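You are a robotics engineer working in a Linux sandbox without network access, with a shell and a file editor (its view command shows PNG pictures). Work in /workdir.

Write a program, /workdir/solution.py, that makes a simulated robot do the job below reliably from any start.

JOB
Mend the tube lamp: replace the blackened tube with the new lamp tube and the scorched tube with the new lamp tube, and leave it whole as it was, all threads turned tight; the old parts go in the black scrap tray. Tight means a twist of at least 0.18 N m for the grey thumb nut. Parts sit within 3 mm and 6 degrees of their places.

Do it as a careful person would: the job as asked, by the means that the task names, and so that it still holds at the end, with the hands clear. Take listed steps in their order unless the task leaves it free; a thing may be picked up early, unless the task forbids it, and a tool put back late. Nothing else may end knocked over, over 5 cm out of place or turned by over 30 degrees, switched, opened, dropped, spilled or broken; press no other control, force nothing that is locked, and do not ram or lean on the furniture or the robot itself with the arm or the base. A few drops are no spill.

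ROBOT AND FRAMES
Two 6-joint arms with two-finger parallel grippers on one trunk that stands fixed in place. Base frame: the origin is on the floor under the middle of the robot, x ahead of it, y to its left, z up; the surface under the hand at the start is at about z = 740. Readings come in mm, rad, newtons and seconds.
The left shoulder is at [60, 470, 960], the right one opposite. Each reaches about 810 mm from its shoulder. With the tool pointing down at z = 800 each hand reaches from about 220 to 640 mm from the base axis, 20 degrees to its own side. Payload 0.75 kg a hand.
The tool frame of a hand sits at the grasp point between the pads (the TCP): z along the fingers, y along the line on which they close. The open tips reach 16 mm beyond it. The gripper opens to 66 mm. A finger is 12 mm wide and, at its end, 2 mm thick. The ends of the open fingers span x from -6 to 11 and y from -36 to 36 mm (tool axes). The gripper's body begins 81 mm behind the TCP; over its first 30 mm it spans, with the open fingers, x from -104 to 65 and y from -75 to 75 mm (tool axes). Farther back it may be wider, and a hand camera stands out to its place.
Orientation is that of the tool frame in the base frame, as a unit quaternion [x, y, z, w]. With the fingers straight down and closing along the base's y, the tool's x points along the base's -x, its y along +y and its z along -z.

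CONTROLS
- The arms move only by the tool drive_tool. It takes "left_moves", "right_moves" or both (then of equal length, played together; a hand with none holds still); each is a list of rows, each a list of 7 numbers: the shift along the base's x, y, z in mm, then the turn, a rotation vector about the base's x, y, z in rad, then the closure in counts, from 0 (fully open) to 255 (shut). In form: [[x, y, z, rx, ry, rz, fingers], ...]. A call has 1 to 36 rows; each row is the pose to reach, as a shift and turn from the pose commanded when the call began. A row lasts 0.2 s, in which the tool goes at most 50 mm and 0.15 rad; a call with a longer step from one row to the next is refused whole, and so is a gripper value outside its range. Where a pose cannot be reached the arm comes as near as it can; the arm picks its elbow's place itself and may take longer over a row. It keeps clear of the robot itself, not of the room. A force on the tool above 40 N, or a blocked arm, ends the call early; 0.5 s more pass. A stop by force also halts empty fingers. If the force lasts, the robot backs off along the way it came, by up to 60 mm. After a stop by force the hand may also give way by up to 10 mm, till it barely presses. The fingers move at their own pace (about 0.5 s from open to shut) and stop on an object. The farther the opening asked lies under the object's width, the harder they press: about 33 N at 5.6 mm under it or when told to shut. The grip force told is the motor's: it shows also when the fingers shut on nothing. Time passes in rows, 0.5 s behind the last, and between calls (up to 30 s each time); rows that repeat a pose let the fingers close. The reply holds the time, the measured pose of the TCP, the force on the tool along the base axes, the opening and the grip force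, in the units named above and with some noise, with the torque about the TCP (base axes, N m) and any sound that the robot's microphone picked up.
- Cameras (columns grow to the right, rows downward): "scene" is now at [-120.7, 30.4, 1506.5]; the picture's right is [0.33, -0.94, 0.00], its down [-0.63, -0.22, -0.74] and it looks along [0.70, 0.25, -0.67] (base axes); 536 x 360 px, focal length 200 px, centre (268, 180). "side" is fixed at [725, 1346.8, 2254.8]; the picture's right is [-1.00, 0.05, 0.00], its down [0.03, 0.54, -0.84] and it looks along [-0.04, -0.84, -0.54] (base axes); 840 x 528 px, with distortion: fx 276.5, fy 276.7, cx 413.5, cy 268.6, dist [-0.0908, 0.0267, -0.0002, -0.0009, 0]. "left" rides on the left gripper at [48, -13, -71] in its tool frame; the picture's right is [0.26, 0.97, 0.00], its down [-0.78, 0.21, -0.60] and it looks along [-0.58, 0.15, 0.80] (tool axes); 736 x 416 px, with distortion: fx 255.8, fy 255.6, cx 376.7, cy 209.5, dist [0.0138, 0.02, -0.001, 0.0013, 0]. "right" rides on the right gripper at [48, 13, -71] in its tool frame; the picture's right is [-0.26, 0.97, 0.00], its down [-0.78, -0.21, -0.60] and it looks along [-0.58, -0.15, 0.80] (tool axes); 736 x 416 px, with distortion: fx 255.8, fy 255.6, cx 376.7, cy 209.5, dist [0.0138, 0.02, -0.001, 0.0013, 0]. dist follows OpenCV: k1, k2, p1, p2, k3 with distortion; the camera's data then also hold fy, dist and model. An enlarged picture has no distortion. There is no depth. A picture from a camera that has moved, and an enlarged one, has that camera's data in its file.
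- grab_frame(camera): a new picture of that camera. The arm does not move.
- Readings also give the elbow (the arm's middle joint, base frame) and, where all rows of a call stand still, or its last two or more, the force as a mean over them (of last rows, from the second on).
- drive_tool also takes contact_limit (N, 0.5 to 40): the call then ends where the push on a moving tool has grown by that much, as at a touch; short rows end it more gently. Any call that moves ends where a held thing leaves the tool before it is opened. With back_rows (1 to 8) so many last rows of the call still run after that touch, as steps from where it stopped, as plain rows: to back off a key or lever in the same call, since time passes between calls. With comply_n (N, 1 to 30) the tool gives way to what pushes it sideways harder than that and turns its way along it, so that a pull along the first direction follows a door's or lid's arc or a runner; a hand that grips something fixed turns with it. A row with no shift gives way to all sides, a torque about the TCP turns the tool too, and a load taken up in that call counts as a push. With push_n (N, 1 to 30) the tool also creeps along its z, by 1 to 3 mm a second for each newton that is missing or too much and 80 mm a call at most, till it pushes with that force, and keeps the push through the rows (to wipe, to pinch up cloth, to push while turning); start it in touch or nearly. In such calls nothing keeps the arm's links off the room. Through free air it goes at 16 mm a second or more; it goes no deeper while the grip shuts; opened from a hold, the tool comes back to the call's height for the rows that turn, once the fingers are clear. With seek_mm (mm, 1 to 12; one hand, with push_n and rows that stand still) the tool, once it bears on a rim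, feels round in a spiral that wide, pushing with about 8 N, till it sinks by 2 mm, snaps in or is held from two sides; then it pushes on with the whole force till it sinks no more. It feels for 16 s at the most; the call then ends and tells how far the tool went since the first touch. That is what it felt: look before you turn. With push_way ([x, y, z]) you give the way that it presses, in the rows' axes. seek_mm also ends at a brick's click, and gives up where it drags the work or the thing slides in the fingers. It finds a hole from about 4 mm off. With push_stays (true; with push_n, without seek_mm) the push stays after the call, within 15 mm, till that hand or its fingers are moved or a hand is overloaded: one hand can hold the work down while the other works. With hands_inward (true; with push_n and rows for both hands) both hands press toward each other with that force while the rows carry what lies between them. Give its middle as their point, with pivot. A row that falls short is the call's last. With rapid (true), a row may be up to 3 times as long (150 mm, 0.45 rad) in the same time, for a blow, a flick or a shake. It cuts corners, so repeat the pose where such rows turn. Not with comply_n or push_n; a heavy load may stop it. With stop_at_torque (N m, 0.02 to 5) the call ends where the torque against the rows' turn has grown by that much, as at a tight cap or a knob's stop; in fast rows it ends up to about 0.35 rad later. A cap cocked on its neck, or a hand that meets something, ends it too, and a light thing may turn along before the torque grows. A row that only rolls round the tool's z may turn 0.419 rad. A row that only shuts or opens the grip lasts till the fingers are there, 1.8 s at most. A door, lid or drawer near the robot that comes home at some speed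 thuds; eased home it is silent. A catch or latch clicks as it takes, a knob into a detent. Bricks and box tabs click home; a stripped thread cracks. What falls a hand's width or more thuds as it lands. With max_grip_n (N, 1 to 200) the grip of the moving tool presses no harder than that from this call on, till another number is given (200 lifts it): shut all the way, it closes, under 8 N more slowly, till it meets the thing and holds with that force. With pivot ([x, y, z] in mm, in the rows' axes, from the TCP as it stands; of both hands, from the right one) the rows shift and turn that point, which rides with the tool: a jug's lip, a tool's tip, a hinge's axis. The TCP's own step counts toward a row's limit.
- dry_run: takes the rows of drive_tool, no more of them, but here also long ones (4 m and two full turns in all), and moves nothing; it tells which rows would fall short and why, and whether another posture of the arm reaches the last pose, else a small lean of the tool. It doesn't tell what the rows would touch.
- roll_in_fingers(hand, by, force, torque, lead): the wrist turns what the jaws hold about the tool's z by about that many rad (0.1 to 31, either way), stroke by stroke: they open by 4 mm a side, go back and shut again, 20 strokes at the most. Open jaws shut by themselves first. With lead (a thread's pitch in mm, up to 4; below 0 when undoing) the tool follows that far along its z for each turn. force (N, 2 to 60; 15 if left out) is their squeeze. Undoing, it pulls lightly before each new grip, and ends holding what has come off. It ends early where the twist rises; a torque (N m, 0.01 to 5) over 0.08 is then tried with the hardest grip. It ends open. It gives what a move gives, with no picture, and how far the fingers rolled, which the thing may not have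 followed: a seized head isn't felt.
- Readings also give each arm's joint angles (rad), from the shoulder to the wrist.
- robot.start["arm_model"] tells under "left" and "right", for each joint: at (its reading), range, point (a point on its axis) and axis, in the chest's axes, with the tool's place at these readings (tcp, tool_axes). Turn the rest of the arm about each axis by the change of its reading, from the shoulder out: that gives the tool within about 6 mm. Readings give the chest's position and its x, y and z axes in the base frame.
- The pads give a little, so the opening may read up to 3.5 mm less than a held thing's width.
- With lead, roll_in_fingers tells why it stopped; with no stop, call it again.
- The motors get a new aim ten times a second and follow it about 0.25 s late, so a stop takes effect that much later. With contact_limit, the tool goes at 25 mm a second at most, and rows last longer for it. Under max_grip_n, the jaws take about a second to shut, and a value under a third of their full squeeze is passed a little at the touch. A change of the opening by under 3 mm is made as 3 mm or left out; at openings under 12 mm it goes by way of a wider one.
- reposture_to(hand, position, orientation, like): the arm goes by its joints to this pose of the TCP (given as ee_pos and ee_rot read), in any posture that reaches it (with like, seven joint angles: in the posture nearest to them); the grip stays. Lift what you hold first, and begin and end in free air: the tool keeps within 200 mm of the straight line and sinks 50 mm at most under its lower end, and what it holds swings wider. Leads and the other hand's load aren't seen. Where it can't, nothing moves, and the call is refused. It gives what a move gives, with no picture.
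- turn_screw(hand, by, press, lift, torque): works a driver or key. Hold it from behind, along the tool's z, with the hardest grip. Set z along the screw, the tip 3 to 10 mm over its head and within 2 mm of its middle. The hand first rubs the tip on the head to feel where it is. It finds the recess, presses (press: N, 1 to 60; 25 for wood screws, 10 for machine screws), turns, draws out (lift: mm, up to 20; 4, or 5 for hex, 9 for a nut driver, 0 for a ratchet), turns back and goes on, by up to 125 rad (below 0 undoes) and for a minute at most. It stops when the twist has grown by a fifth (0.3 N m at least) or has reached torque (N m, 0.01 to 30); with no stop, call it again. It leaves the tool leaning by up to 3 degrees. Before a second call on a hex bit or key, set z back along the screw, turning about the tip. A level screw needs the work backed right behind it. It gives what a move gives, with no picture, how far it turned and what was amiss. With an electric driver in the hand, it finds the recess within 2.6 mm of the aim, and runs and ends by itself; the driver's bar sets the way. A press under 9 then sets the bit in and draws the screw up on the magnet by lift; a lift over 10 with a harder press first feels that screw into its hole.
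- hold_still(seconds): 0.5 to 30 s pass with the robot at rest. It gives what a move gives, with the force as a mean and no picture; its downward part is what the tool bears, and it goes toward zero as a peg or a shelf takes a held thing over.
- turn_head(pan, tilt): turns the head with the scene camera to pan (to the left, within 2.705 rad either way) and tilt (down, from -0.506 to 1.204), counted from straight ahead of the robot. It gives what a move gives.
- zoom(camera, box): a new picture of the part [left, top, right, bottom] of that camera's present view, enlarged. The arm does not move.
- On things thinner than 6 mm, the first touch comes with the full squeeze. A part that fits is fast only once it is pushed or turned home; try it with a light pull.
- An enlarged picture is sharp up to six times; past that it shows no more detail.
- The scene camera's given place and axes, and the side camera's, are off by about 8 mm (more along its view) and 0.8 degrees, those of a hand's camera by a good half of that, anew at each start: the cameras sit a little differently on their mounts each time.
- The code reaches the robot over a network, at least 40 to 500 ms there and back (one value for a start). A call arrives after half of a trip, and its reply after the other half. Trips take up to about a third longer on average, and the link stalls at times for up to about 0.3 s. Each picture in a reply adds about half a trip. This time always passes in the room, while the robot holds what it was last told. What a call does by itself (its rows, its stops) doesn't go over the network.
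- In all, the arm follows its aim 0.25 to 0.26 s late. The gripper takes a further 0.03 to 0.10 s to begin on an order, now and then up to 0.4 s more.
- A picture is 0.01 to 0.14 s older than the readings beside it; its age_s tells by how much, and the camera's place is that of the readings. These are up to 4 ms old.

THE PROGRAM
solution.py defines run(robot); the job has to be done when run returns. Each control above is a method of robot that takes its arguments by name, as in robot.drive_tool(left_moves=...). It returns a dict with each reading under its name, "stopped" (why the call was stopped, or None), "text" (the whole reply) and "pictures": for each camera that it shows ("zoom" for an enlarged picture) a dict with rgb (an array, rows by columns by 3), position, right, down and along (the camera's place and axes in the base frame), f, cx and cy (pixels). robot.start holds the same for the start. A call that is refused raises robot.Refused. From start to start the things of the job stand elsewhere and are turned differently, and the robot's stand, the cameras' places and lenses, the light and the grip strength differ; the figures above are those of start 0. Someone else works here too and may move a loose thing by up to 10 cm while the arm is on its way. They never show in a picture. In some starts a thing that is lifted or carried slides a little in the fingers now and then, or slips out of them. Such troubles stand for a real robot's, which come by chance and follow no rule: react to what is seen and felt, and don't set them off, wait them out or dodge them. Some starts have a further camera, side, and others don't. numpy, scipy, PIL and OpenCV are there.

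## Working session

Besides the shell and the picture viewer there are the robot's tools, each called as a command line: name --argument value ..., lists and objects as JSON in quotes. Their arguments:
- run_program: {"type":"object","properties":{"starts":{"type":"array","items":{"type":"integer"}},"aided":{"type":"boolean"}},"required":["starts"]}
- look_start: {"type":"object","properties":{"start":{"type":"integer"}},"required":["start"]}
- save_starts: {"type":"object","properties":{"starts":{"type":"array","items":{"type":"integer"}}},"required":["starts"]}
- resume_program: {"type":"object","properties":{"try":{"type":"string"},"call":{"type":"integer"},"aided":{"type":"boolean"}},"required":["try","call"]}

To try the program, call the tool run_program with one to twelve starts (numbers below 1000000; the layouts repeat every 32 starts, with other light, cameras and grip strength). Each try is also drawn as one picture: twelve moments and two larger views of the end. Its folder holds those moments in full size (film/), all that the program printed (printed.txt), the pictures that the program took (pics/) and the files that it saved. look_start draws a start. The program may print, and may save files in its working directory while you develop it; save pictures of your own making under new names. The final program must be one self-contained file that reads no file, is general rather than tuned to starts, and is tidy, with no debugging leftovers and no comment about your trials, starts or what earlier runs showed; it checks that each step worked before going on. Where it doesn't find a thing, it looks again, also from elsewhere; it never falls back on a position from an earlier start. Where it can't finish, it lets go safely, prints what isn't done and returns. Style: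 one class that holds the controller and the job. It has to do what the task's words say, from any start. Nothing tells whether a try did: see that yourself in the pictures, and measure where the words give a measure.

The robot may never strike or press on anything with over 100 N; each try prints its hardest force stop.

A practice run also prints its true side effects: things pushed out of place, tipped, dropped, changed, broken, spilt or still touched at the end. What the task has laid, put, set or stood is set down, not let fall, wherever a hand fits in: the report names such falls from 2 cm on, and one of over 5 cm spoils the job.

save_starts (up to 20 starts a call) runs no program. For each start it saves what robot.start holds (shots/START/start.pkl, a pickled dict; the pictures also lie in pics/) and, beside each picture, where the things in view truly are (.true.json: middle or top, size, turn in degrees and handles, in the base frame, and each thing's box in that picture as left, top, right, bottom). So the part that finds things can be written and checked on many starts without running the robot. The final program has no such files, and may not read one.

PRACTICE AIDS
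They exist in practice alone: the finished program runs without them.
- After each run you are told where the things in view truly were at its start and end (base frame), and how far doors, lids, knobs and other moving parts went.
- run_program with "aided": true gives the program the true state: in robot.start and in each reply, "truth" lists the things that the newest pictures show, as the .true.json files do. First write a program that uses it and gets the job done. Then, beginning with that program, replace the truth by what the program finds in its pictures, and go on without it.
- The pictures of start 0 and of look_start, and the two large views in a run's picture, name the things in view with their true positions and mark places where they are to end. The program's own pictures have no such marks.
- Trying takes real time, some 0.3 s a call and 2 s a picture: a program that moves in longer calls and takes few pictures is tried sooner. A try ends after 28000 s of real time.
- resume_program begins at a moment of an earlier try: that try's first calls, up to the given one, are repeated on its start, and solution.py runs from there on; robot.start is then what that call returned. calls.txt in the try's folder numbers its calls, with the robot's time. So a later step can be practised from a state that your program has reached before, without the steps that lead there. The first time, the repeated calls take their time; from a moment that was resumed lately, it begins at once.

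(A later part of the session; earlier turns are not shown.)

```bash
cd /workdir && cat src/g_job.py
```

```text
    # ---- the lamp as a whole

    def drag_lamp(self, goal):
        """Slide the closed lamp over the table by its handle, which takes most of its weight."""
        lamp = self.lamp
        arm, grip = self.choose_grip(self.hood, resting(lamp), goal)
        self.close_in(arm, lamp, grip, 40)
        self.hood.pose = lamp.pose
        self.grasp(arm, self.hood)
        target = shift(z=lamp.pose[2, 3] - goal[2, 3]) @ goal @ inverse(arm.held)
        try:
            self.move(arm, shift(z=4) @ self.tool(arm), speed=15, free=False, force=7 * Z)
            self.show(arm, "unloaded", lamp.pose @ inverse(arm.held))  #D
            extra = np.zeros(6)
            for _ in range(3):
                aim = shift(*extra[:2], 4) @ about(target[:3, 3], rotation(extra[5] * Z)) @ target
                self.move(arm, aim, speed=35, spin=0.15, free=False, force=7 * Z)
                rest = difference(target, self.tool(arm))
                self.show(arm, f"dragged {np.degrees(rest[5]):.1f}", target)  #D
                if norm(rest[:2]) < 5 and abs(rest[5]) < 0.04:
                    break
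                extra += np.clip(0.7 * rest, -np.array([10, 10, 0, 0, 0, 0.03]), [10, 10, 0, 0, 0, 0.03])
            self.move(arm, shift(z=target[2, 3] - 1 - self.tool(arm)[2, 3]) @ self.tool(arm), speed=15, free=False)
        finally:
            lamp.pose = self.tool(arm) @ arm.held
        self.let_go(arm, 26)
        self.move(arm, shift(z=60) @ self.tool(arm), speed=60)
        if not self.refine(arm, lamp, 40, (10, 10, 2.5, 0.5, 0.5, 6)):
            self.find(arm, lamp)
        self.park(arm)

    def make_plate(self, name, shape, box, grip_level, **handling):
        return make_thing(name, shape, box, self.lamp.pose, squeeze=200, mounted=True, slip=(5, 0.7, 3, 1.5, 3, 1),
                          grips=[pinch(grip_level * Z, heading, lean) for heading in (0, 180) for lean in LEANS],
                          tilts=TILTS, slopes=SLOPES, shuns=(self.stock, self.scrap), share=0.68, **handling)

    def arrange_bench(self):
        """Bring the lamp to where the arms can work on it, if it isn't there, and choose places for its plates."""
        self.hood = self.make_plate("hood", hood_model(), HOOD_BOX, 119, width=17.5, floors=(0, -88.5), way=HOOD_WAY,
                                    capture=2.4, bare=open_lamp(reflector=True), covered=closed_lamp())
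        self.reflector = self.make_plate("reflector", reflector_model(), REFLECTOR_BOX, 88.5, width=7.2,
                                         floors=(0, 30, -37.5, -57), way=REFLECTOR_WAY, capture=1.4,
                                         bare=open_lamp(range(4)), covered=self.hood.bare)
        self.home = self.lamp.pose
        for stay in (50, 150, 250, 1e4):
            plan = self.plan_bench(stay)
            print("plan", None if plan.lamp is None else difference(plan.lamp, resting(self.lamp)), plan.hood[:2, 3], plan.gap, plan.spare)  #D
            if plan.lamp is None:
                break
            self.attempt(self.drag_lamp, plan.lamp)
        self.hood.place = plan.hood
        self.reflector.place = self.reflector_place()

    def put_lamp_home(self):
        for _ in range(3):
            off = difference(self.home @ shift(y=33), resting(self.lamp) @ shift(y=33))
            if norm(off[:2]) < 20 and abs(off[5]) < 0.14:
                break
            self.attempt(self.drag_lamp, self.home)

    def hold_lamp(self, socket, brace):
        """Press the lamp onto the table with the right hand, and brace it by so many N toward its rear."""
        arm, lamp = self.right, self.lamp
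        self.hover(arm, lamp, inverse(lamp.pose) @ self.aimed(arm, apply(lamp.pose, [70, 50, 95]), 230), 44)
        grip = self.holder_grip(socket, brace)
        if grip is None:
            return self.park(arm)
        self.travel(arm, shift(z=45) @ lamp.pose @ grip)
        self.refine(arm, lamp, 12, (3, 3, 2, 0.4, 0.4, 1))
        self.grip(arm, 0, 200)
        self.move(arm, shift(z=8) @ lamp.pose @ grip, speed=50)
        self.settle(arm, shift(z=8) @ lamp.pose @ grip, 1.2)
        self.holding_lamp = True
        self.move(arm, shift(z=-3) @ lamp.pose @ grip, speed=20, free=False)
        self.press(arm, -23 * Z)
        self.press(arm, -23 * Z + brace * lamp.pose[:3, 1])
        self.show(arm, "holding", lamp.pose @ shift(*grip[:3, 3]))  #D
        if norm(difference(self.tool(arm), lamp.pose @ grip)[:3]) > 14:
            raise InterruptedError("the right hand slid off the lamp")

    def hold_harder(self):
        """Have the right hand, if it is on the lamp, bear down more and brace it against a push."""
        arm, ahead = self.right, self.lamp.pose[:3, 1]
        if self.holding_lamp:
            brace = min(8.5, 5800 / (waist_lever(arm, self.tool(arm), ahead) + 1))
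            self.move(arm, self.tool(arm), free=False, force=-26 * Z - brace * ahead)
            self.show(arm, f"harder 26 {brace:.0f}", self.lamp.pose)  #D

    def release_lamp(self):
        """Take the right hand off the lamp, backward and away from the left one."""
        arm = self.right
        if self.holding_lamp:
            self.relax(arm)
            here = self.tool(arm)
            self.move(arm, shift(*80 * unit(0.5 * self.lamp.pose[:3, 0] - here[:3, 2])) @ here, speed=60)
            self.holding_lamp = False

    # ---- nuts

    def make_nut(self, side):
        """The nut on one side of the lamp, with the arm that turns it: the left one unless the right reaches better."""
        left, right = np.minimum(self.nut_margins(self.lamp.pose, side), 0.2)
        return make_thing("nut", nut_model(), NUT_BOX, self.lamp.pose, width=NUT_WIDTH, squeeze=25, mounted=True,
                          slip=(2, 1, 2, 1, 1, 0.1), floors=(0, FLANGE + 3), swing=0, side=side, height=0.0,
                          arm=self.right if right > left + 0.01 else self.left)

    def stud(self, arm, side):
        return facing(arm, self.lamp.pose @ shift(side * STUD_X, 0, FLANGE))

    def plan_strokes(self, nut):
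        """The headings between which the wrist can turn on a nut's stud."""
        arm, headings = nut.arm, np.arange(-178, 179, 2.0)
        poses = np.array([self.stud(arm, nut.side) @ turn(Z, heading) @ NUT_GRIP for heading in headings])
        first, *_, last = headings[abs(solve(arm, poses)[:, 5] - arm.offsets[5]) < JOINT_HIGH[5] - 0.04]
        return Record(arm=arm, side=nut.side, first=first, last=last, span=(last - first) / 360, grip=NUT_GRIP)

    def on_stud(self, plan, heading, height):
        return self.stud(plan.arm, plan.side) @ shift(z=height) @ turn(Z, heading) @ plan.grip

    def from_stud(self, plan, heading):
        """Where the nut in the fingers is from the stud's foot."""
        return (self.tool(plan.arm) - self.on_stud(plan, heading, 0))[:3, 3]

    def stroke(self, plan, start, end, height, rise=0.0):
        """Joint angles that carry the fingers round the stud."""
        count = int(abs(end - start) / 22) + 3
        shares = np.cumsum(np.minimum(np.minimum(np.arange(1, count + 1), np.arange(count, 0, -1)), 2.5))
        return [solve(plan.arm, self.on_stud(plan, start + s * (end - start), height + s * rise)) - plan.arm.offsets
                for s in shares / shares[-1]]

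    def check_nut(self, nut):
        """Raise InterruptedError unless the fingers have closed on the nut."""
        arm = nut.arm
        if abs(self.width(arm) - nut.width) > 3.5:
            nut.pose, nut.mounted = self.stud(arm, nut.side), nut.height < 4 or self.width(arm) > 8
            raise InterruptedError("the fingers missed the nut")

    def nut_comes_off(self, nut, plan, heading):
        """Pull on the nut, farther if in doubt, and take it off its stud unless the lamp's side comes up with it."""
        arm, lamp, stud = plan.arm, self.lamp, [plan.side * STUD_X, 0, FLANGE]
        height = self.from_stud(plan, heading)[2]
        for lift in (8, 16):
            self.move(arm, self.on_stud(plan, heading, height + lift), speed=30, free=False)
            view, rise = self.look(arm), self.from_stud(plan, heading)[2] - height
            hanging = about(-plan.side * 132 * X, rotation(-plan.side * rise / 254 * Y))
            fit = best_of(locate(view, lamp.shape, resting(lamp) @ tilt, (4, 4, 5, 1.5, 2, 1.5), 15)
                          for tilt in (shift(), hanging))
            gap = rise - (apply(fit.pose, stud) - apply(lamp.pose, stud))[2]
            self.show(arm, f"pulled: gap {gap:.1f} rise {rise:.1f} share {fit.share:.2f} {fit.support:.0f} {fit.spread[2]:.1f}", self.stud(arm, plan.side))  #D
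            if gap < 1.6 or abs(gap - rise / 2) > 1.6:
                break
        nut.mounted = gap < max(rise / 2, 2)
        if nut.mounted:
            self.move(arm, self.on_stud(plan, heading, height), speed=30, free=False)
        else:
            arm.thing, arm.held = nut, inverse(plan.grip)
            self.move(arm, self.on_stud(plan, heading, 30), speed=40)
            self.play(arm, self.stroke(plan, heading, 0, 30), rapid=True)
        return not nut.mounted

    def undo_nut(self, nut):
        """Turn a nut off its stud; it ends in the fingers."""
        plan = self.plan_strokes(nut)
        arm, lamp = plan.arm, self.lamp
        self.close_in(arm, lamp, inverse(lamp.pose) @ self.on_stud(plan, 0, nut.height + 1), 44)
        self.play(arm, self.stroke(plan, 0, plan.first, nut.height + 1), rapid=True)
        while nut.height < 11:
            self.refine(arm, lamp, 12, (2, 2, 1, 0.3, 0.3, 1))
            self.settle(arm, self.on_stud(plan, plan.first, nut.height), 1.2)
            self.play(arm, 0.0, self.stroke(plan, plan.first, plan.last, nut.height, plan.span),
                      rapid=True, max_grip_n=25)
            self.show(arm, f"undone {nut.height + plan.span:.2f}", self.stud(arm, nut.side))  #D
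            self.check_nut(nut)
            nut.height += plan.span
            if nut.height > 4 and self.nut_comes_off(nut, plan, plan.last):
                return
            self.play(arm, 44.0, self.stroke(plan, plan.last, plan.first, nut.height), rapid=True)
        raise RuntimeError("a nut doesn't come off")

    def take_nut(self, nut):
        """Get a nut squarely into the fingers; one that can only be had at a slant is first moved to a better place."""
        arm = nut.arm
        for _ in range(3):
            if not arm.thing:
                nut.pose = facing(arm, nut.pose)
                self.hover(arm, nut, NUT_GRIP @ shift(z=-70), 44)
                nut.pose = facing(arm, nut.pose)
                self.pick(arm, nut, self.nut_grip(nut))
            if arm.held[2, 2] < -0.97:
                arm.held = shift(*arm.held[:3, 3]) @ turn(Y, 180)
                return
            self.put_down(arm, self.nut_place(arm))
        raise InterruptedError("the nut can't be taken squarely")

    def remove_nut(self, nut):
        if nut.mounted:
            self.undo_nut(nut)
        self.take_nut(nut)
        self.put_down(nut.arm, self.nut_place(nut.arm))
        self.set_loose(nut, True)
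        self.park(nut.arm)

    def find_stud(self, plan):
        """Set the nut down on the stud's end, each time at the likeliest spot left; tell whether it sinks over it."""
        arm, spots = plan.arm, lattice((-4, -4, 0), (4, 4, 0), 0.25)
        odds, drift, top = bell(spots, 1.3), ZERO, 10.4
        for _ in range(14 + 5 * self.tries):
            spot = spots[odds.argmax()]
            self.settle(arm, shift(*spot - drift) @ self.on_stud(plan, plan.last, top + 4), 0.5)
            self.show(arm, f"over stud {self.from_stud(plan, plan.last)} for {spot[:2]}", self.on_stud(plan, plan.last, 0))  #D
            self.move(arm, shift(*spot - drift) @ self.on_stud(plan, plan.last, 4.3), speed=12, free=False)
            landed = self.from_stud(plan, plan.last)
            self.show(arm, f"on stud {landed}", self.on_stud(plan, plan.last, 0))  #D
            if landed[2] < top - 2.5:
                return True
            top = max(top, landed[2])
            landed[2] = 0
            odds *= 1 - 0.95 * bell(spots - landed, 0.9)
            drift = drift + 0.4 * (landed - spot)
        return False

    def start_nut(self, nut):
        """Set a nut on its stud and turn it once; tell whether it holds."""
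        plan = self.plan_strokes(nut)
        arm, lamp = plan.arm, self.lamp
        self.take_nut(nut)
        self.hover(arm, lamp, inverse(lamp.pose) @ self.on_stud(plan, 0, 45))
        self.move(arm, self.on_stud(plan, 0, 18), speed=50)
        self.fix_held(arm)
        self.refine(arm, lamp, 12, (3, 3, 2, 0.4, 0.4, 1))
        self.play(arm, self.stroke(plan, 0, plan.last, 18), rapid=True)
        self.fix_held(arm)
        self.refine(arm, lamp, 12, (2, 2, 1, 0.3, 0.3, 1))
        plan.grip = shift(*-(NUT_GRIP @ arm.held)[:3, 3]) @ NUT_GRIP
        if not self.find_stud(plan):
            self.play(arm, self.on_stud(plan, plan.last, 30), self.stroke(plan, plan.last, 0, 30), rapid=True)
            return False
        self.play(arm, self.stroke(plan, plan.last, plan.first, 2.3, -plan.span), rapid=True)
        self.show(arm, "started", self.on_stud(plan, plan.first, 0))  #D
        if self.nut_comes_off(nut, plan, plan.first):
            return False
        nut.height = 5.5
        self.set_loose(nut, False)
        self.leave_nut(arm)
        return True

    def leave_nut(self, arm):
        self.let_go(arm, 20)
        self.move(arm, shift(z=45) @ self.tool(arm), speed=60, free=False)

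    def run_nut_down(self, nut):
        """Turn a nut down its stud with a light grip, which slips before the thread can suffer."""
        plan = self.plan_strokes(nut)
        arm, lamp, heading = plan.arm, self.lamp, 0
        self.close_in(arm, lamp, inverse(lamp.pose) @ self.on_stud(plan, 0, nut.height + 1), 44)
        for _ in range(int(nut.height / plan.span) + 1):
            self.play(arm, 44.0, self.stroke(plan, heading, plan.last, nut.height + 1), rapid=True)
            self.refine(arm, lamp, 12, (2, 2, 1, 0.3, 0.3, 1))
            self.settle(arm, self.on_stud(plan, plan.last, nut.height), 1.2)
            self.grip(arm, 0, 12)
            self.check_nut(nut)
            top, nut.height, heading = nut.height, max(nut.height - plan.span, 0), plan.first
            try:
                self.play(arm, self.stroke(plan, plan.last, plan.first, top, nut.height - top), rapid=True)
            except InterruptedError:
                break
            self.show(arm, f"done up {top - plan.span:.2f} twist {self.twist(arm):.2f}", self.stud(arm, nut.side))  #D
            if self.twist(arm) > 0.11:
                break
        self.leave_nut(arm)

    def tighten_nut(self, nut):
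        """Turn a nut on in small steps with the full grip; tell whether it has got tight.

        The wrist's friction blurs the twist, so only what holds over three steps in a row counts."""
        plan = self.plan_strokes(nut)
        arm, lamp = plan.arm, self.lamp
        self.close_in(arm, lamp, inverse(lamp.pose) @ self.on_stud(plan, 15, 0.5), 44)
< truncated lines 280-417 >
...)])
                order = np.argsort(shades.mean(1))
                print("shades", shades.ravel())  #D
                if shades[order[1]].mean() < 0.8 * shades[order[2]].mean():
                    self.park(arm)
                    return sorted(order[:2], key=lambda k: tint(shades[k]).sum())
        raise RuntimeError("the spent tubes can't be told from the sound ones")

    def sight_tube(self, socket):
        """Look afresh at the tube in the left hand, whose plug may be hidden, and at the lamp, which it may drag."""
        arm = self.left
        arm.thing.shape = tube_model(with_plug=False)
        self.fix_held(arm)
        arm.thing.shape = tube_model()
        dragged = levelled(self.tool(arm) @ arm.held, ZERO) @ inverse(SOCKETS[socket])
        self.refine(arm, self.lamp, 15, (4, 4, 2, 0.5, 0.5, 1.5), dragged)

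    def tube_offset(self, socket, point=ZERO):
        """Where a point of the tube in the left hand is now seen from its seat."""
        self.sight_tube(socket)
        return apply(inverse(self.lamp.pose @ SOCKETS[socket]) @ self.tool(self.left) @ self.left.held, point) - point

    def at_socket(self, socket, *offset):
        return self.lamp.pose @ SOCKETS[socket] @ shift(*offset) @ inverse(self.left.held)

    def draw_out(self, tube, force=ZERO):
        """Take the tube in the left hand from its socket out of the lamp, once it is seen to have come free."""
        arm, ahead, socket = self.left, self.lamp.pose[:3, 1], tube.socket
        tube.socket, tube.mounted = None, True
        for limit in (-4, -12):
            depth = (self.tool(arm) - self.at_socket(socket, 0, -18, 0))[:3, 3] @ ahead
            self.move(arm, shift(*-depth * ahead) @ self.tool(arm), speed=10 + 20 * self.tries, free=False, force=force)
            offset = self.tube_offset(socket)
            self.show(arm, f"pulled {offset}", self.lamp.pose)  #D
            self.tubes("pulled")  #D
            if offset[1] > limit:
                raise InterruptedError(f"the {tube.name} is still in its socket")
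            if offset[1] < -15:
                break
        tube.socket, tube.mounted, tube.level = socket, False, TABLE + 21
        self.move(arm, self.at_socket(socket, 0, -18, 0), speed=15, free=False)
        self.settle(arm, self.at_socket(socket, 0, -18, 0), 1.5)
        tube.socket = None
        self.move(arm, self.at_socket(socket, 0, -18, 30), self.at_socket(socket, 0, -18, 70), speed=40)

    def pull_tube(self, tube, socket):
        arm, lamp = self.left, self.lamp
        self.hold_lamp(socket, 4)
        self.close_in(arm, lamp, SOCKETS[socket] @ BASE_GRIP, 44)
        self.filled.discard(socket)
        lamp.shape = open_lamp(self.filled)
        tube.pose = lamp.pose @ SOCKETS[socket] @ tube.droop
        self.grasp(arm, tube)
        tube.socket = socket
        self.draw_out(tube, -4 * Z)
        self.release_lamp()
        self.park(arm)

    def hand_over(self, tube):
        """The right hand takes the tube by its glass, from the side away from the left hand."""
        giver, taker = self.left, self.right
        self.travel(taker, HANDOVER @ GLASS_GRIP @ shift(z=-150))
        self.grip(taker, 56)
        self.travel(giver, HANDOVER @ inverse(giver.held))
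        self.fix_held(giver)
        tube.pose = self.tool(giver) @ giver.held
        for back, reach in ((90, 70), (35, 25)):
            self.move(taker, tube.pose @ GLASS_GRIP @ shift(z=-back), speed=60)
            view = self.look(taker)
            fit = locate(view, tube.shape, tube.pose, np.array((10, 10, 10, 3, 3, 3)) * back / 90, reach)
            self.debug("offered", view, tube.shape, fit, tube.pose)  #D
            if fit.share < 0.5:
                raise InterruptedError(f"the right hand doesn't see the {tube.name}")
            tube.pose = fit.pose
        self.move(taker, tube.pose @ GLASS_GRIP, speed=30)
        self.settle(taker, tube.pose @ GLASS_GRIP, 1.2)
        self.show(taker, "at glass", tube.pose @ GLASS_GRIP)  #D
        if abs(self.grip(taker, 0, 15) - GLASS_WIDTH) > 3.5:
            self.grip(taker, 56)
            self.move(taker, self.tool(taker) @ shift(z=-100), speed=60)
            raise InterruptedError(f"the right hand missed the {tube.name}")
        taker.thing, giver.thing, tube.width = tube, None, self.width(taker)
        taker.held = between_pads(inverse(self.tool(taker)) @ tube.pose @ turn(Y, 180))
        self.grip(giver, 50)
        self.move(giver, self.tool(giver) @ shift(z=-70), speed=60)
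        self.park(giver)

    def retrieve_tube(self, tube):
        """Pick up an old tube that has come to lie somewhere, with the hand that reaches it better."""
        tube.width = BASE_WIDTH
        self.find(min(self.arms, key=lambda arm: norm(tube.pose[:3, 3] - arm.shoulder)), tube)
        options = [(self.right, pinch([0, -12, -7], heading, lean)) for lean in (0, 25) for heading in (90, -90)]
        arm, grip = max(options + [(self.left, BASE_GRIP)],
                        key=lambda option: min(self.lifted_margin(option[0], resting(tube) @ option[1]), 0.1))
        self.park(self.arms[arm is self.left])
        self.pick(arm, tube, grip)

    def discard_tube(self, tube, socket, lane):
        if tube.mounted:
            self.pull_tube(tube, socket)
        if not self.holder_of(tube):
            self.retrieve_tube(tube)
        if self.left.thing:
            self.hand_over(tube)
        arm, tray = self.right, self.scrap
        self.fix_held(arm)
        self.find(arm, tray)
        lies = [tray.pose @ shift(24 * lane, 0, 14) @ turn(Z, yaw) @ shift(y=63) for yaw in (0, 180)]
        self.put_down(arm, max(lies, key=lambda lie: self.margin(arm, lie @ inverse(arm.held))), 9)
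        self.set_loose(tube, True)
        self.find(arm, tray)
        ends = apply(inverse(tray.pose) @ tube.pose, [[0, -140, 0], [0, 13, 0]])
        print("   in the tray", ends.ravel())  #D
        if (abs(ends) > [46, 100, 27]).any():
            raise InterruptedError(f"the {tube.name} doesn't lie in the scrap tray")
        self.park(arm)

    def push_tube_home(self, socket):
        """Push the tube, more briskly each time, till it is heard to snap in or withstands a light pull."""
        arm, start, fast = self.left, self.lamp.pose, False
        for beyond in (0, 4, 7, 10, 12, 14, 17, 20):
            ahead = self.lamp.pose[:3, 1]
            if norm(difference(self.lamp.pose @ SOCKETS[socket], start @ SOCKETS[socket])[:2]) > 1.5:
                self.hold_harder()
            if beyond:
                self.move(arm, self.at_socket(socket, 0, -8, 0), speed=10, free=False)
                fast = self.tube_offset(socket)[1] > -3.5
            force = min(10 + beyond / 5, 5500 / (waist_lever(arm, self.tool(arm), ahead) + 1))
            self.shove(arm, self.at_socket(socket, 0, -1, 0), (beyond + 1) * ahead, force * ahead - 2 * Z)
            self.sight_tube(socket)
            self.show(arm, f"push {beyond} {(inverse(self.lamp.pose @ SOCKETS[socket]) @ self.tool(arm) @ arm.held)[:3, 3]}", self.lamp.pose)  #D
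            self.show(self.right, "      holder", self.lamp.pose)  #D
            if fast or "snap" in self.replies:
                return
            if abs(difference(self.lamp.pose, start)[5]) > 0.1:
                break
        raise InterruptedError("the new tube doesn't latch")

    def tube_droops(self, socket):
        """A tube that hasn't latched creeps out of its socket and droops."""
        view = self.look(self.left)
        seat = locate(view, self.lamp.shape, self.lamp.pose, (4, 4, 2, 0.5, 0.5, 1.5), 15).pose @ SOCKETS[socket]
        shape = tube_model(with_plug=False)
        fit = best_of(locate(view, shape, pose, (1, 2, 0.7, 1.5, 0.5, 1), 8) for pose in (seat, seat @ DROOP))
        offset = inverse(seat) @ fit.pose
        print("   seated?", offset[:3, 3], np.degrees(rotvec(offset)), round(fit.score))  #D
        return fit.score > 10 and offset[1, 3] < -2.5 and rotvec(offset)[0] > 0.035

    def enter_socket(self, tube, socket):
        """Lead the plug into its socket, which leaves it little play in height; the aim learns from each miss."""
        arm, aim, plug = self.left, ZERO, 13 * Y
        self.hover(arm, self.lamp, SOCKETS[socket] @ shift(0, -18, 70) @ inverse(arm.held))
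        self.move(arm, self.at_socket(socket, 0, -18, 32), speed=50)
        self.sight_tube(socket)
        self.settle(arm, self.at_socket(socket, 0, -18, 30), 1.2)
        tube.socket = socket
        self.move(arm, self.at_socket(socket, 0, -18, 1), speed=25)
        self.sight_tube(socket)
        for x, z, _ in np.tile(NUDGES * [1.5, 0.8, 0], (2, 1)):
            target = np.array([x, 0, z + 0.3])
            self.move(arm, self.at_socket(socket, *target + aim - 21 * Y), speed=20, free=False)
            for y, gain in ((-14, 0.8), (-6, 0.4)):
                self.move(arm, self.at_socket(socket, *target + aim + y * Y), speed=10, free=False)
                offset = self.tube_offset(socket, plug)
                self.show(arm, f"entering {offset} aim {aim}", self.lamp.pose)  #D
                aim = np.clip(aim - gain * (offset - target) * [1, 0, 1], -4, 4)
            if offset[1] < -9 and offset[2] < 0.5:
                self.move(arm, self.at_socket(socket, *target + aim - 7 * Y), speed=10, free=False, force=6 * Z)
                offset = self.tube_offset(socket, plug)
                self.show(arm, f"raised {offset}", self.lamp.pose)  #D
            if offset[1] > -9:
                self.move(arm, self.at_socket(socket, 0, -1, 0), speed=10, free=False, force=5 * self.lamp.pose[:3, 1])
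                if self.tube_offset(socket)[1] > -5:
                    return
        raise InterruptedError("the new tube doesn't enter its socket")

    def fit_tube(self, tube, socket):
        arm, lamp = self.left, self.lamp
        if not tube.mounted:
            if not arm.thing:
                self.pick(arm, tube, BASE_GRIP)
                self.move(arm, within_reach(arm, shift(z=100) @ self.tool(arm)))
            self.hold_lamp(socket, -4)
            self.replies = ""
            self.enter_socket(tube, socket)
            self.push_tube_home(socket)
            tube.mounted, tube.socket = True, None
            self.let_go(arm, 13)
            self.release_lamp()
            self.move(arm, shift(z=25) @ self.tool(arm), speed=50)
            self.tubes("let go")  #D
        else:
            self.hover(arm, lamp, shift(z=25) @ SOCKETS[socket] @ BASE_GRIP, 44)
        droops = self.tube_droops(socket)
        self.set_loose(tube, False)
        self.move(arm, shift(z=35) @ self.tool(arm), speed=50)
        self.park(arm)
        if droops:
            tube.droop = DROOP
            self.pull_tube(tube, socket)
            raise InterruptedError("the new tube didn't stay in")
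        self.filled.add(socket)
        lamp.shape = open_lamp(self.filled)

    # ---- the job

    def holder_of(self, thing):
        return next((arm for arm in self.arms if arm.thing is thing), None)

    def set_loose(self, thing, loose):
        """Note whether a thing lies about on the table."""
        self.loose = [other for other in self.loose if other is not thing] + [thing] * loose

    def withdraw(self, arm):
        """Take a hand off the work; it keeps what it carries."""
        if arm.thing and arm.thing.socket is not None:
            self.draw_out(arm.thing)
        elif not arm.thing or arm.thing.mounted:
            self.let_go(arm, 13 if self.reading[arm.name + "_finger_force"] > 3 and self.width(arm) > 4 else 0)
        here = self.tool(arm)
        self.move(arm, within_reach(arm, shift(z=max(900 - here[2, 3], 5)) @ here), speed=50, free=False)
        if not arm.thing or not hasattr(arm.thing, "grips"):
            self.park(arm)

    def stand_back(self):
        """Withdraw both hands; the right one goes first if the left can't."""
        rest = [self.right]
        try:
            self.withdraw(self.left)
        except InterruptedError:
            rest.append(self.left)
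        self.release_lamp()
        for arm in rest:
            self.withdraw(arm)

    def attempt(self, step, *arguments):
        """Do a step; after a mishap, stand back and try again."""
        for count in range(8):
            self.tries = count
            try:
                if count:
                    self.stand_back()
                return step(*arguments)
            except InterruptedError as mishap:
                print("Trying again:", mishap)
        raise RuntimeError("a step failed again and again")

    def open_up(self):
        self.nuts = [self.make_nut(side) for side in SIDES]
        for nut in self.nuts:
            self.attempt(self.remove_nut, nut)
        self.checkpoint("nuts")  #D
        for plate in (self.hood, self.reflector):
            self.attempt(self.remove_plate, plate)

    def change_tubes(self):
        spares = [self.make_tube("new tube", self.stock.pose @ slot) for slot in SLOTS]
        self.loose += spares
        sockets = self.attempt(self.spent_sockets)
        for name, socket, spare, lane in zip(("blackened tube", "scorched tube"), sockets, spares, SIDES):
            old = self.make_tube(name, self.lamp.pose @ SOCKETS[socket])
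            old.mounted = True
            self.attempt(self.discard_tube, old, socket, lane)
            self.attempt(self.fit_tube, spare, socket)
            self.checkpoint(name[:5])  #D
        for arm in self.arms:
            self.park(arm)

    def close_up(self):
        for plate in (self.reflector, self.hood):
            self.attempt(self.refit_plate, plate)
            self.checkpoint(plate.name)  #D
        for nut in self.nuts:
            self.attempt(self.refit_nut, nut)

    def give_up(self):
        """Lay down what the hands carry and take them clear."""
        for step in (self.stand_back, *[partial(self.lay_aside, arm) for arm in self.arms]):
            try:
                step()
            except TROUBLES as trouble:
                print("While letting go:", trouble)

    def lay_aside(self, arm):
        if arm.thing:
            self.put_down(arm, self.bare_place(arm))
        self.park(arm)

    def mend(self):
        steps = [(self.survey, "find the lamp"), (self.map_table, "find the trays"), (self.arrange_bench, "make room"),
                 (self.open_up, "open the lamp"), (self.change_tubes, "change the tubes"),
                 (self.close_up, "close the lamp"), (self.put_lamp_home, "put the lamp back in its place")]
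        for k, (step, _) in enumerate(steps):
            try:
                step()
                self.checkpoint(step.__name__)  #D
            except TROUBLES as trouble:
                traceback.print_exc(file=sys.stdout)  #D
                print(f"Stopped because {trouble}. Not done: {'; '.join(words for _, words in steps[k:])}.")
                return self.give_up()
        print("The lamp is mended.")
```

```bash
cd /workdir && sed -n 273,424p src/g_job.py
```

```text
    def tighten_nut(self, nut):
        """Turn a nut on in small steps with the full grip; tell whether it has got tight.

        The wrist's friction blurs the twist, so only what holds over three steps in a row counts."""
        plan = self.plan_strokes(nut)
        arm, lamp = plan.arm, self.lamp
        self.close_in(arm, lamp, inverse(lamp.pose) @ self.on_stud(plan, 15, 0.5), 44)
        self.move(arm, self.on_stud(plan, 10, 0.5))
        idle, twists, reached = max(self.twist(arm), 0), [0, 0], 0
        self.grip(arm, 0, 200)
        self.check_nut(nut)
        for heading in range(8, -50, -2):
            self.move(arm, self.on_stud(plan, heading, 0.5), free=False)
            twists.append(self.twist(arm) - idle)
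            reached = max(reached, min(twists[-3:]))
            self.show(arm, f"tighten {heading:.1f} twist {twists[-1]:.2f} idle {idle:.2f}", self.stud(arm, nut.side))  #D
            if reached >= FIRM:
                break
        if reached < 0.12 and self.nut_comes_off(nut, plan, heading):
            raise InterruptedError("the nut has come off its thread")
        self.leave_nut(arm)
        return reached >= TIGHT

    def refit_nut(self, nut):
        """A false start cocks the nut in the fingers, so it is then laid down and taken anew."""
        for _ in range(2):
            if nut.mounted or self.start_nut(nut):
                break
            self.put_down(nut.arm, self.nut_place(nut.arm))
        else:
            raise InterruptedError("the nut doesn't take the thread")
        for _ in range(4):
            self.run_nut_down(nut)
            if self.tighten_nut(nut):
                return self.park(nut.arm)
        raise InterruptedError("the nut doesn't get tight")

    # ---- hood and reflector

    def remove_plate(self, plate):
        arm = self.holder_of(plate)
        place = resting(self.hood) @ shift(z=52) if plate.place is None else plate.place
        if not arm:
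            arm, grip = self.choose_grip(plate, resting(self.lamp) if plate.mounted else plate.pose, place)
            if plate.mounted:
                self.close_in(arm, self.lamp, grip, plate.width + 22)
                plate.pose = self.lamp.pose
                self.grasp(arm, plate)
                plate.mounted, self.lamp.shape = False, plate.bare
                self.move(arm, shift(z=24) @ self.tool(arm), shift(z=60) @ self.tool(arm), speed=25, free=False)
                self.fix_held(arm)
            else:
                self.pick(arm, plate, grip)
        self.put_down(arm, place)
        self.set_loose(plate, True)
        self.park(arm)

    def plate_sits(self, arm, plate):
        """Take the hand up from a plate, and see on the way whether it lies level and all the way down."""
        lamp = shift(z=arm.rise) @ resting(self.lamp)
        for _ in range(3):
            self.move(arm, shift(z=23) @ self.tool(arm), speed=60)
            view = self.look(arm)
            part = self.askew(view, plate, locate(view, plate.shape, lamp, (4, 4, 3, 1, 1.5, 1.5), 12), lamp)
            block(view, apply(part.pose, corners(*np.array(plate.box) + [[-1, -1, 25], [1, 1, -14]])))
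            frame = locate(view, open_lamp(), lamp, (2, 2, 1, 0.3, 0.3, 1), 12)
            offset = about(-90 * Z, inverse(frame.pose) @ part.pose)
            offset = np.r_[offset[:3, 3], np.degrees(rotvec(offset))]
            print("   sits", offset[:3], offset[3:], frame.spread[:3], part.spread[:3], f"{frame.share:.2f} {frame.support:.0f} {part.share:.2f}")  #D
            self.tubes("sits", "lamp " + plate.name)  #D
            if part.share > 0.7 and (abs(offset) < 1.7 + 1.5 * (frame.spread + part.spread)).all():
                return True
        return False

    def catch_studs(self, arm, seat):
        """Wiggle the hood down over the studs' ends; tell whether both went in. If one didn't, the hood tilts."""
        zigzag = zip((-0.5, -2.5, 1.5, -3.5, 2.5, -3.5, 2.5, -0.5, -0.5), (31, 30, 29, 28.3, 27.6, 27, 26.4, 26, 24))
        self.move(arm, *[seat @ shift(0, y, z) @ inverse(arm.held) for y, z in zigzag], speed=8, free=False)
        self.fix_held(arm)
        ends = apply(inverse(seat) @ self.tool(arm) @ arm.held, np.outer(SIDES, STUD_X * X))
        o = about(-90 * Z, inverse(seat) @ self.tool(arm) @ arm.held); self.show(arm, f"way {o[:3, 3]} {np.degrees(rotvec(o))} ends {ends[:, 2]}", seat)  #D
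        return ends[:, 2].max() < 28.5

    def lower_plate(self, arm, seat, pose, push, slack):
        """Take a plate to one pose of its way; tell whether it got there."""
        goal = seat @ pose @ inverse(arm.held)
        self.move(arm, goal, speed=12, spin=0.1, free=False, force=seat[:3, :3] @ push)
        o = about(-90 * Z, inverse(seat) @ self.tool(arm) @ arm.held); self.show(arm, f"way {o[:3, 3]} {np.degrees(rotvec(o))} short {self.tool(arm)[2, 3] - goal[2, 3]:.1f}", seat)  #D
        return self.tool(arm)[2, 3] <= goal[2, 3] + slack

    def seat_plate(self, arm, plate, nudge):
        """Lead a plate along its way into the seat; tell whether it went all the way down."""
        self.fix_held(arm)
        seat = levelled(self.lamp.pose, FLANGE * Z) @ shift(*nudge)
        lead = seat @ plate.way[0][0]
        self.move(arm, lead @ inverse(arm.held), speed=25, free=False)
        self.settle(arm, lead @ inverse(arm.held), 0.7)
        self.show(arm, f"lead {about(-90 * Z, inverse(seat) @ self.tool(arm) @ arm.held)[:3, 3]}", seat)  #D
        caught = plate is self.reflector or self.catch_studs(arm, seat)
        if caught and all(self.lower_plate(arm, seat, *stage) for stage in plate.way[1:]):
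            return True
        self.move(arm, shift(z=5) @ lead @ inverse(arm.held), speed=25, free=False)
        self.show(arm, f"backed {about(-90 * Z, inverse(seat) @ self.tool(arm) @ arm.held)[:3, 3]}", seat)  #D
        return False

    def refit_plate(self, plate):
        """Put a plate back. It hides the lamp from the hand, so the lamp is looked at beforehand."""
        lamp = self.lamp
        if self.holder_of(plate) or norm((plate.pose - lamp.pose)[:2, 3]) < 130:
            self.remove_plate(plate)
        arm, grip = self.choose_grip(plate, plate.pose, resting(lamp))
        self.hover(arm, lamp, shift(z=45) @ grip, plate.width + 22)
        rise = arm.rise
        self.pick(arm, plate, grip)
        seated = lamp.pose @ inverse(arm.held)
        if self.margin(arm, seated) < -0.02 or seated[2, 2] > -0.79:
            raise InterruptedError(f"the {plate.name} needs a better grip")
        self.travel(arm, shift(z=55) @ seated)
        if not any(self.seat_plate(arm, plate, nudge) for nudge in plate.capture * NUDGES):
            raise InterruptedError(f"the {plate.name} doesn't go down")
        self.let_go(arm)
        plate.level, arm.rise = TABLE, rise
        self.set_loose(plate, False)
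        if not self.plate_sits(arm, plate):
            raise InterruptedError(f"the {plate.name} doesn't sit in its place")
        plate.mounted, lamp.shape = True, plate.covered
        self.park(arm)

    # ---- tubes

    def make_tube(self, name, pose):
        return make_thing(name, tube_model(), TUBE_BOX, pose, width=BASE_WIDTH, squeeze=200, slip=(0.7, 4, 4, 4, 1, 1),
                          floors=(14, 80), swing=180, tilts=[-10 * X, 10 * X], droop=shift())

    def spent_sockets(self):
        """The sockets of the blackened and of the scorched tube, told by the colour of the glass near the base."""
        arm, lamp, colours = self.left, self.lamp, {}
        for x in (-40, 40, 0):
            self.hover(arm, lamp, pinch([x, 30, 170], 90, 15), OPEN)
            view = self.look(arm)
            for k, socket in enumerate(SOCKETS):
                points = [[s * 7.2, y, 4] for s in SIDES for y in range(-53, -29, 3)]
                colours.setdefault(k, []).extend(sample(view, apply(lamp.pose @ socket, points)))
            if min(map(len, colours.values())) > 10:
                shades = np.array([np.percentile(colours[k], 35, axis=0) for k in range(4)])
                order = np.argsort(shades.mean(1))
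                print("shades", shades.ravel())  #D
                if shades[order[1]].mean() < 0.8 * shades[order[2]].mean():
                    self.park(arm)
                    return sorted(order[:2], key=lambda k: tint(shades[k]).sum())
        raise RuntimeError("the spent tubes can't be told from the sound ones")
```

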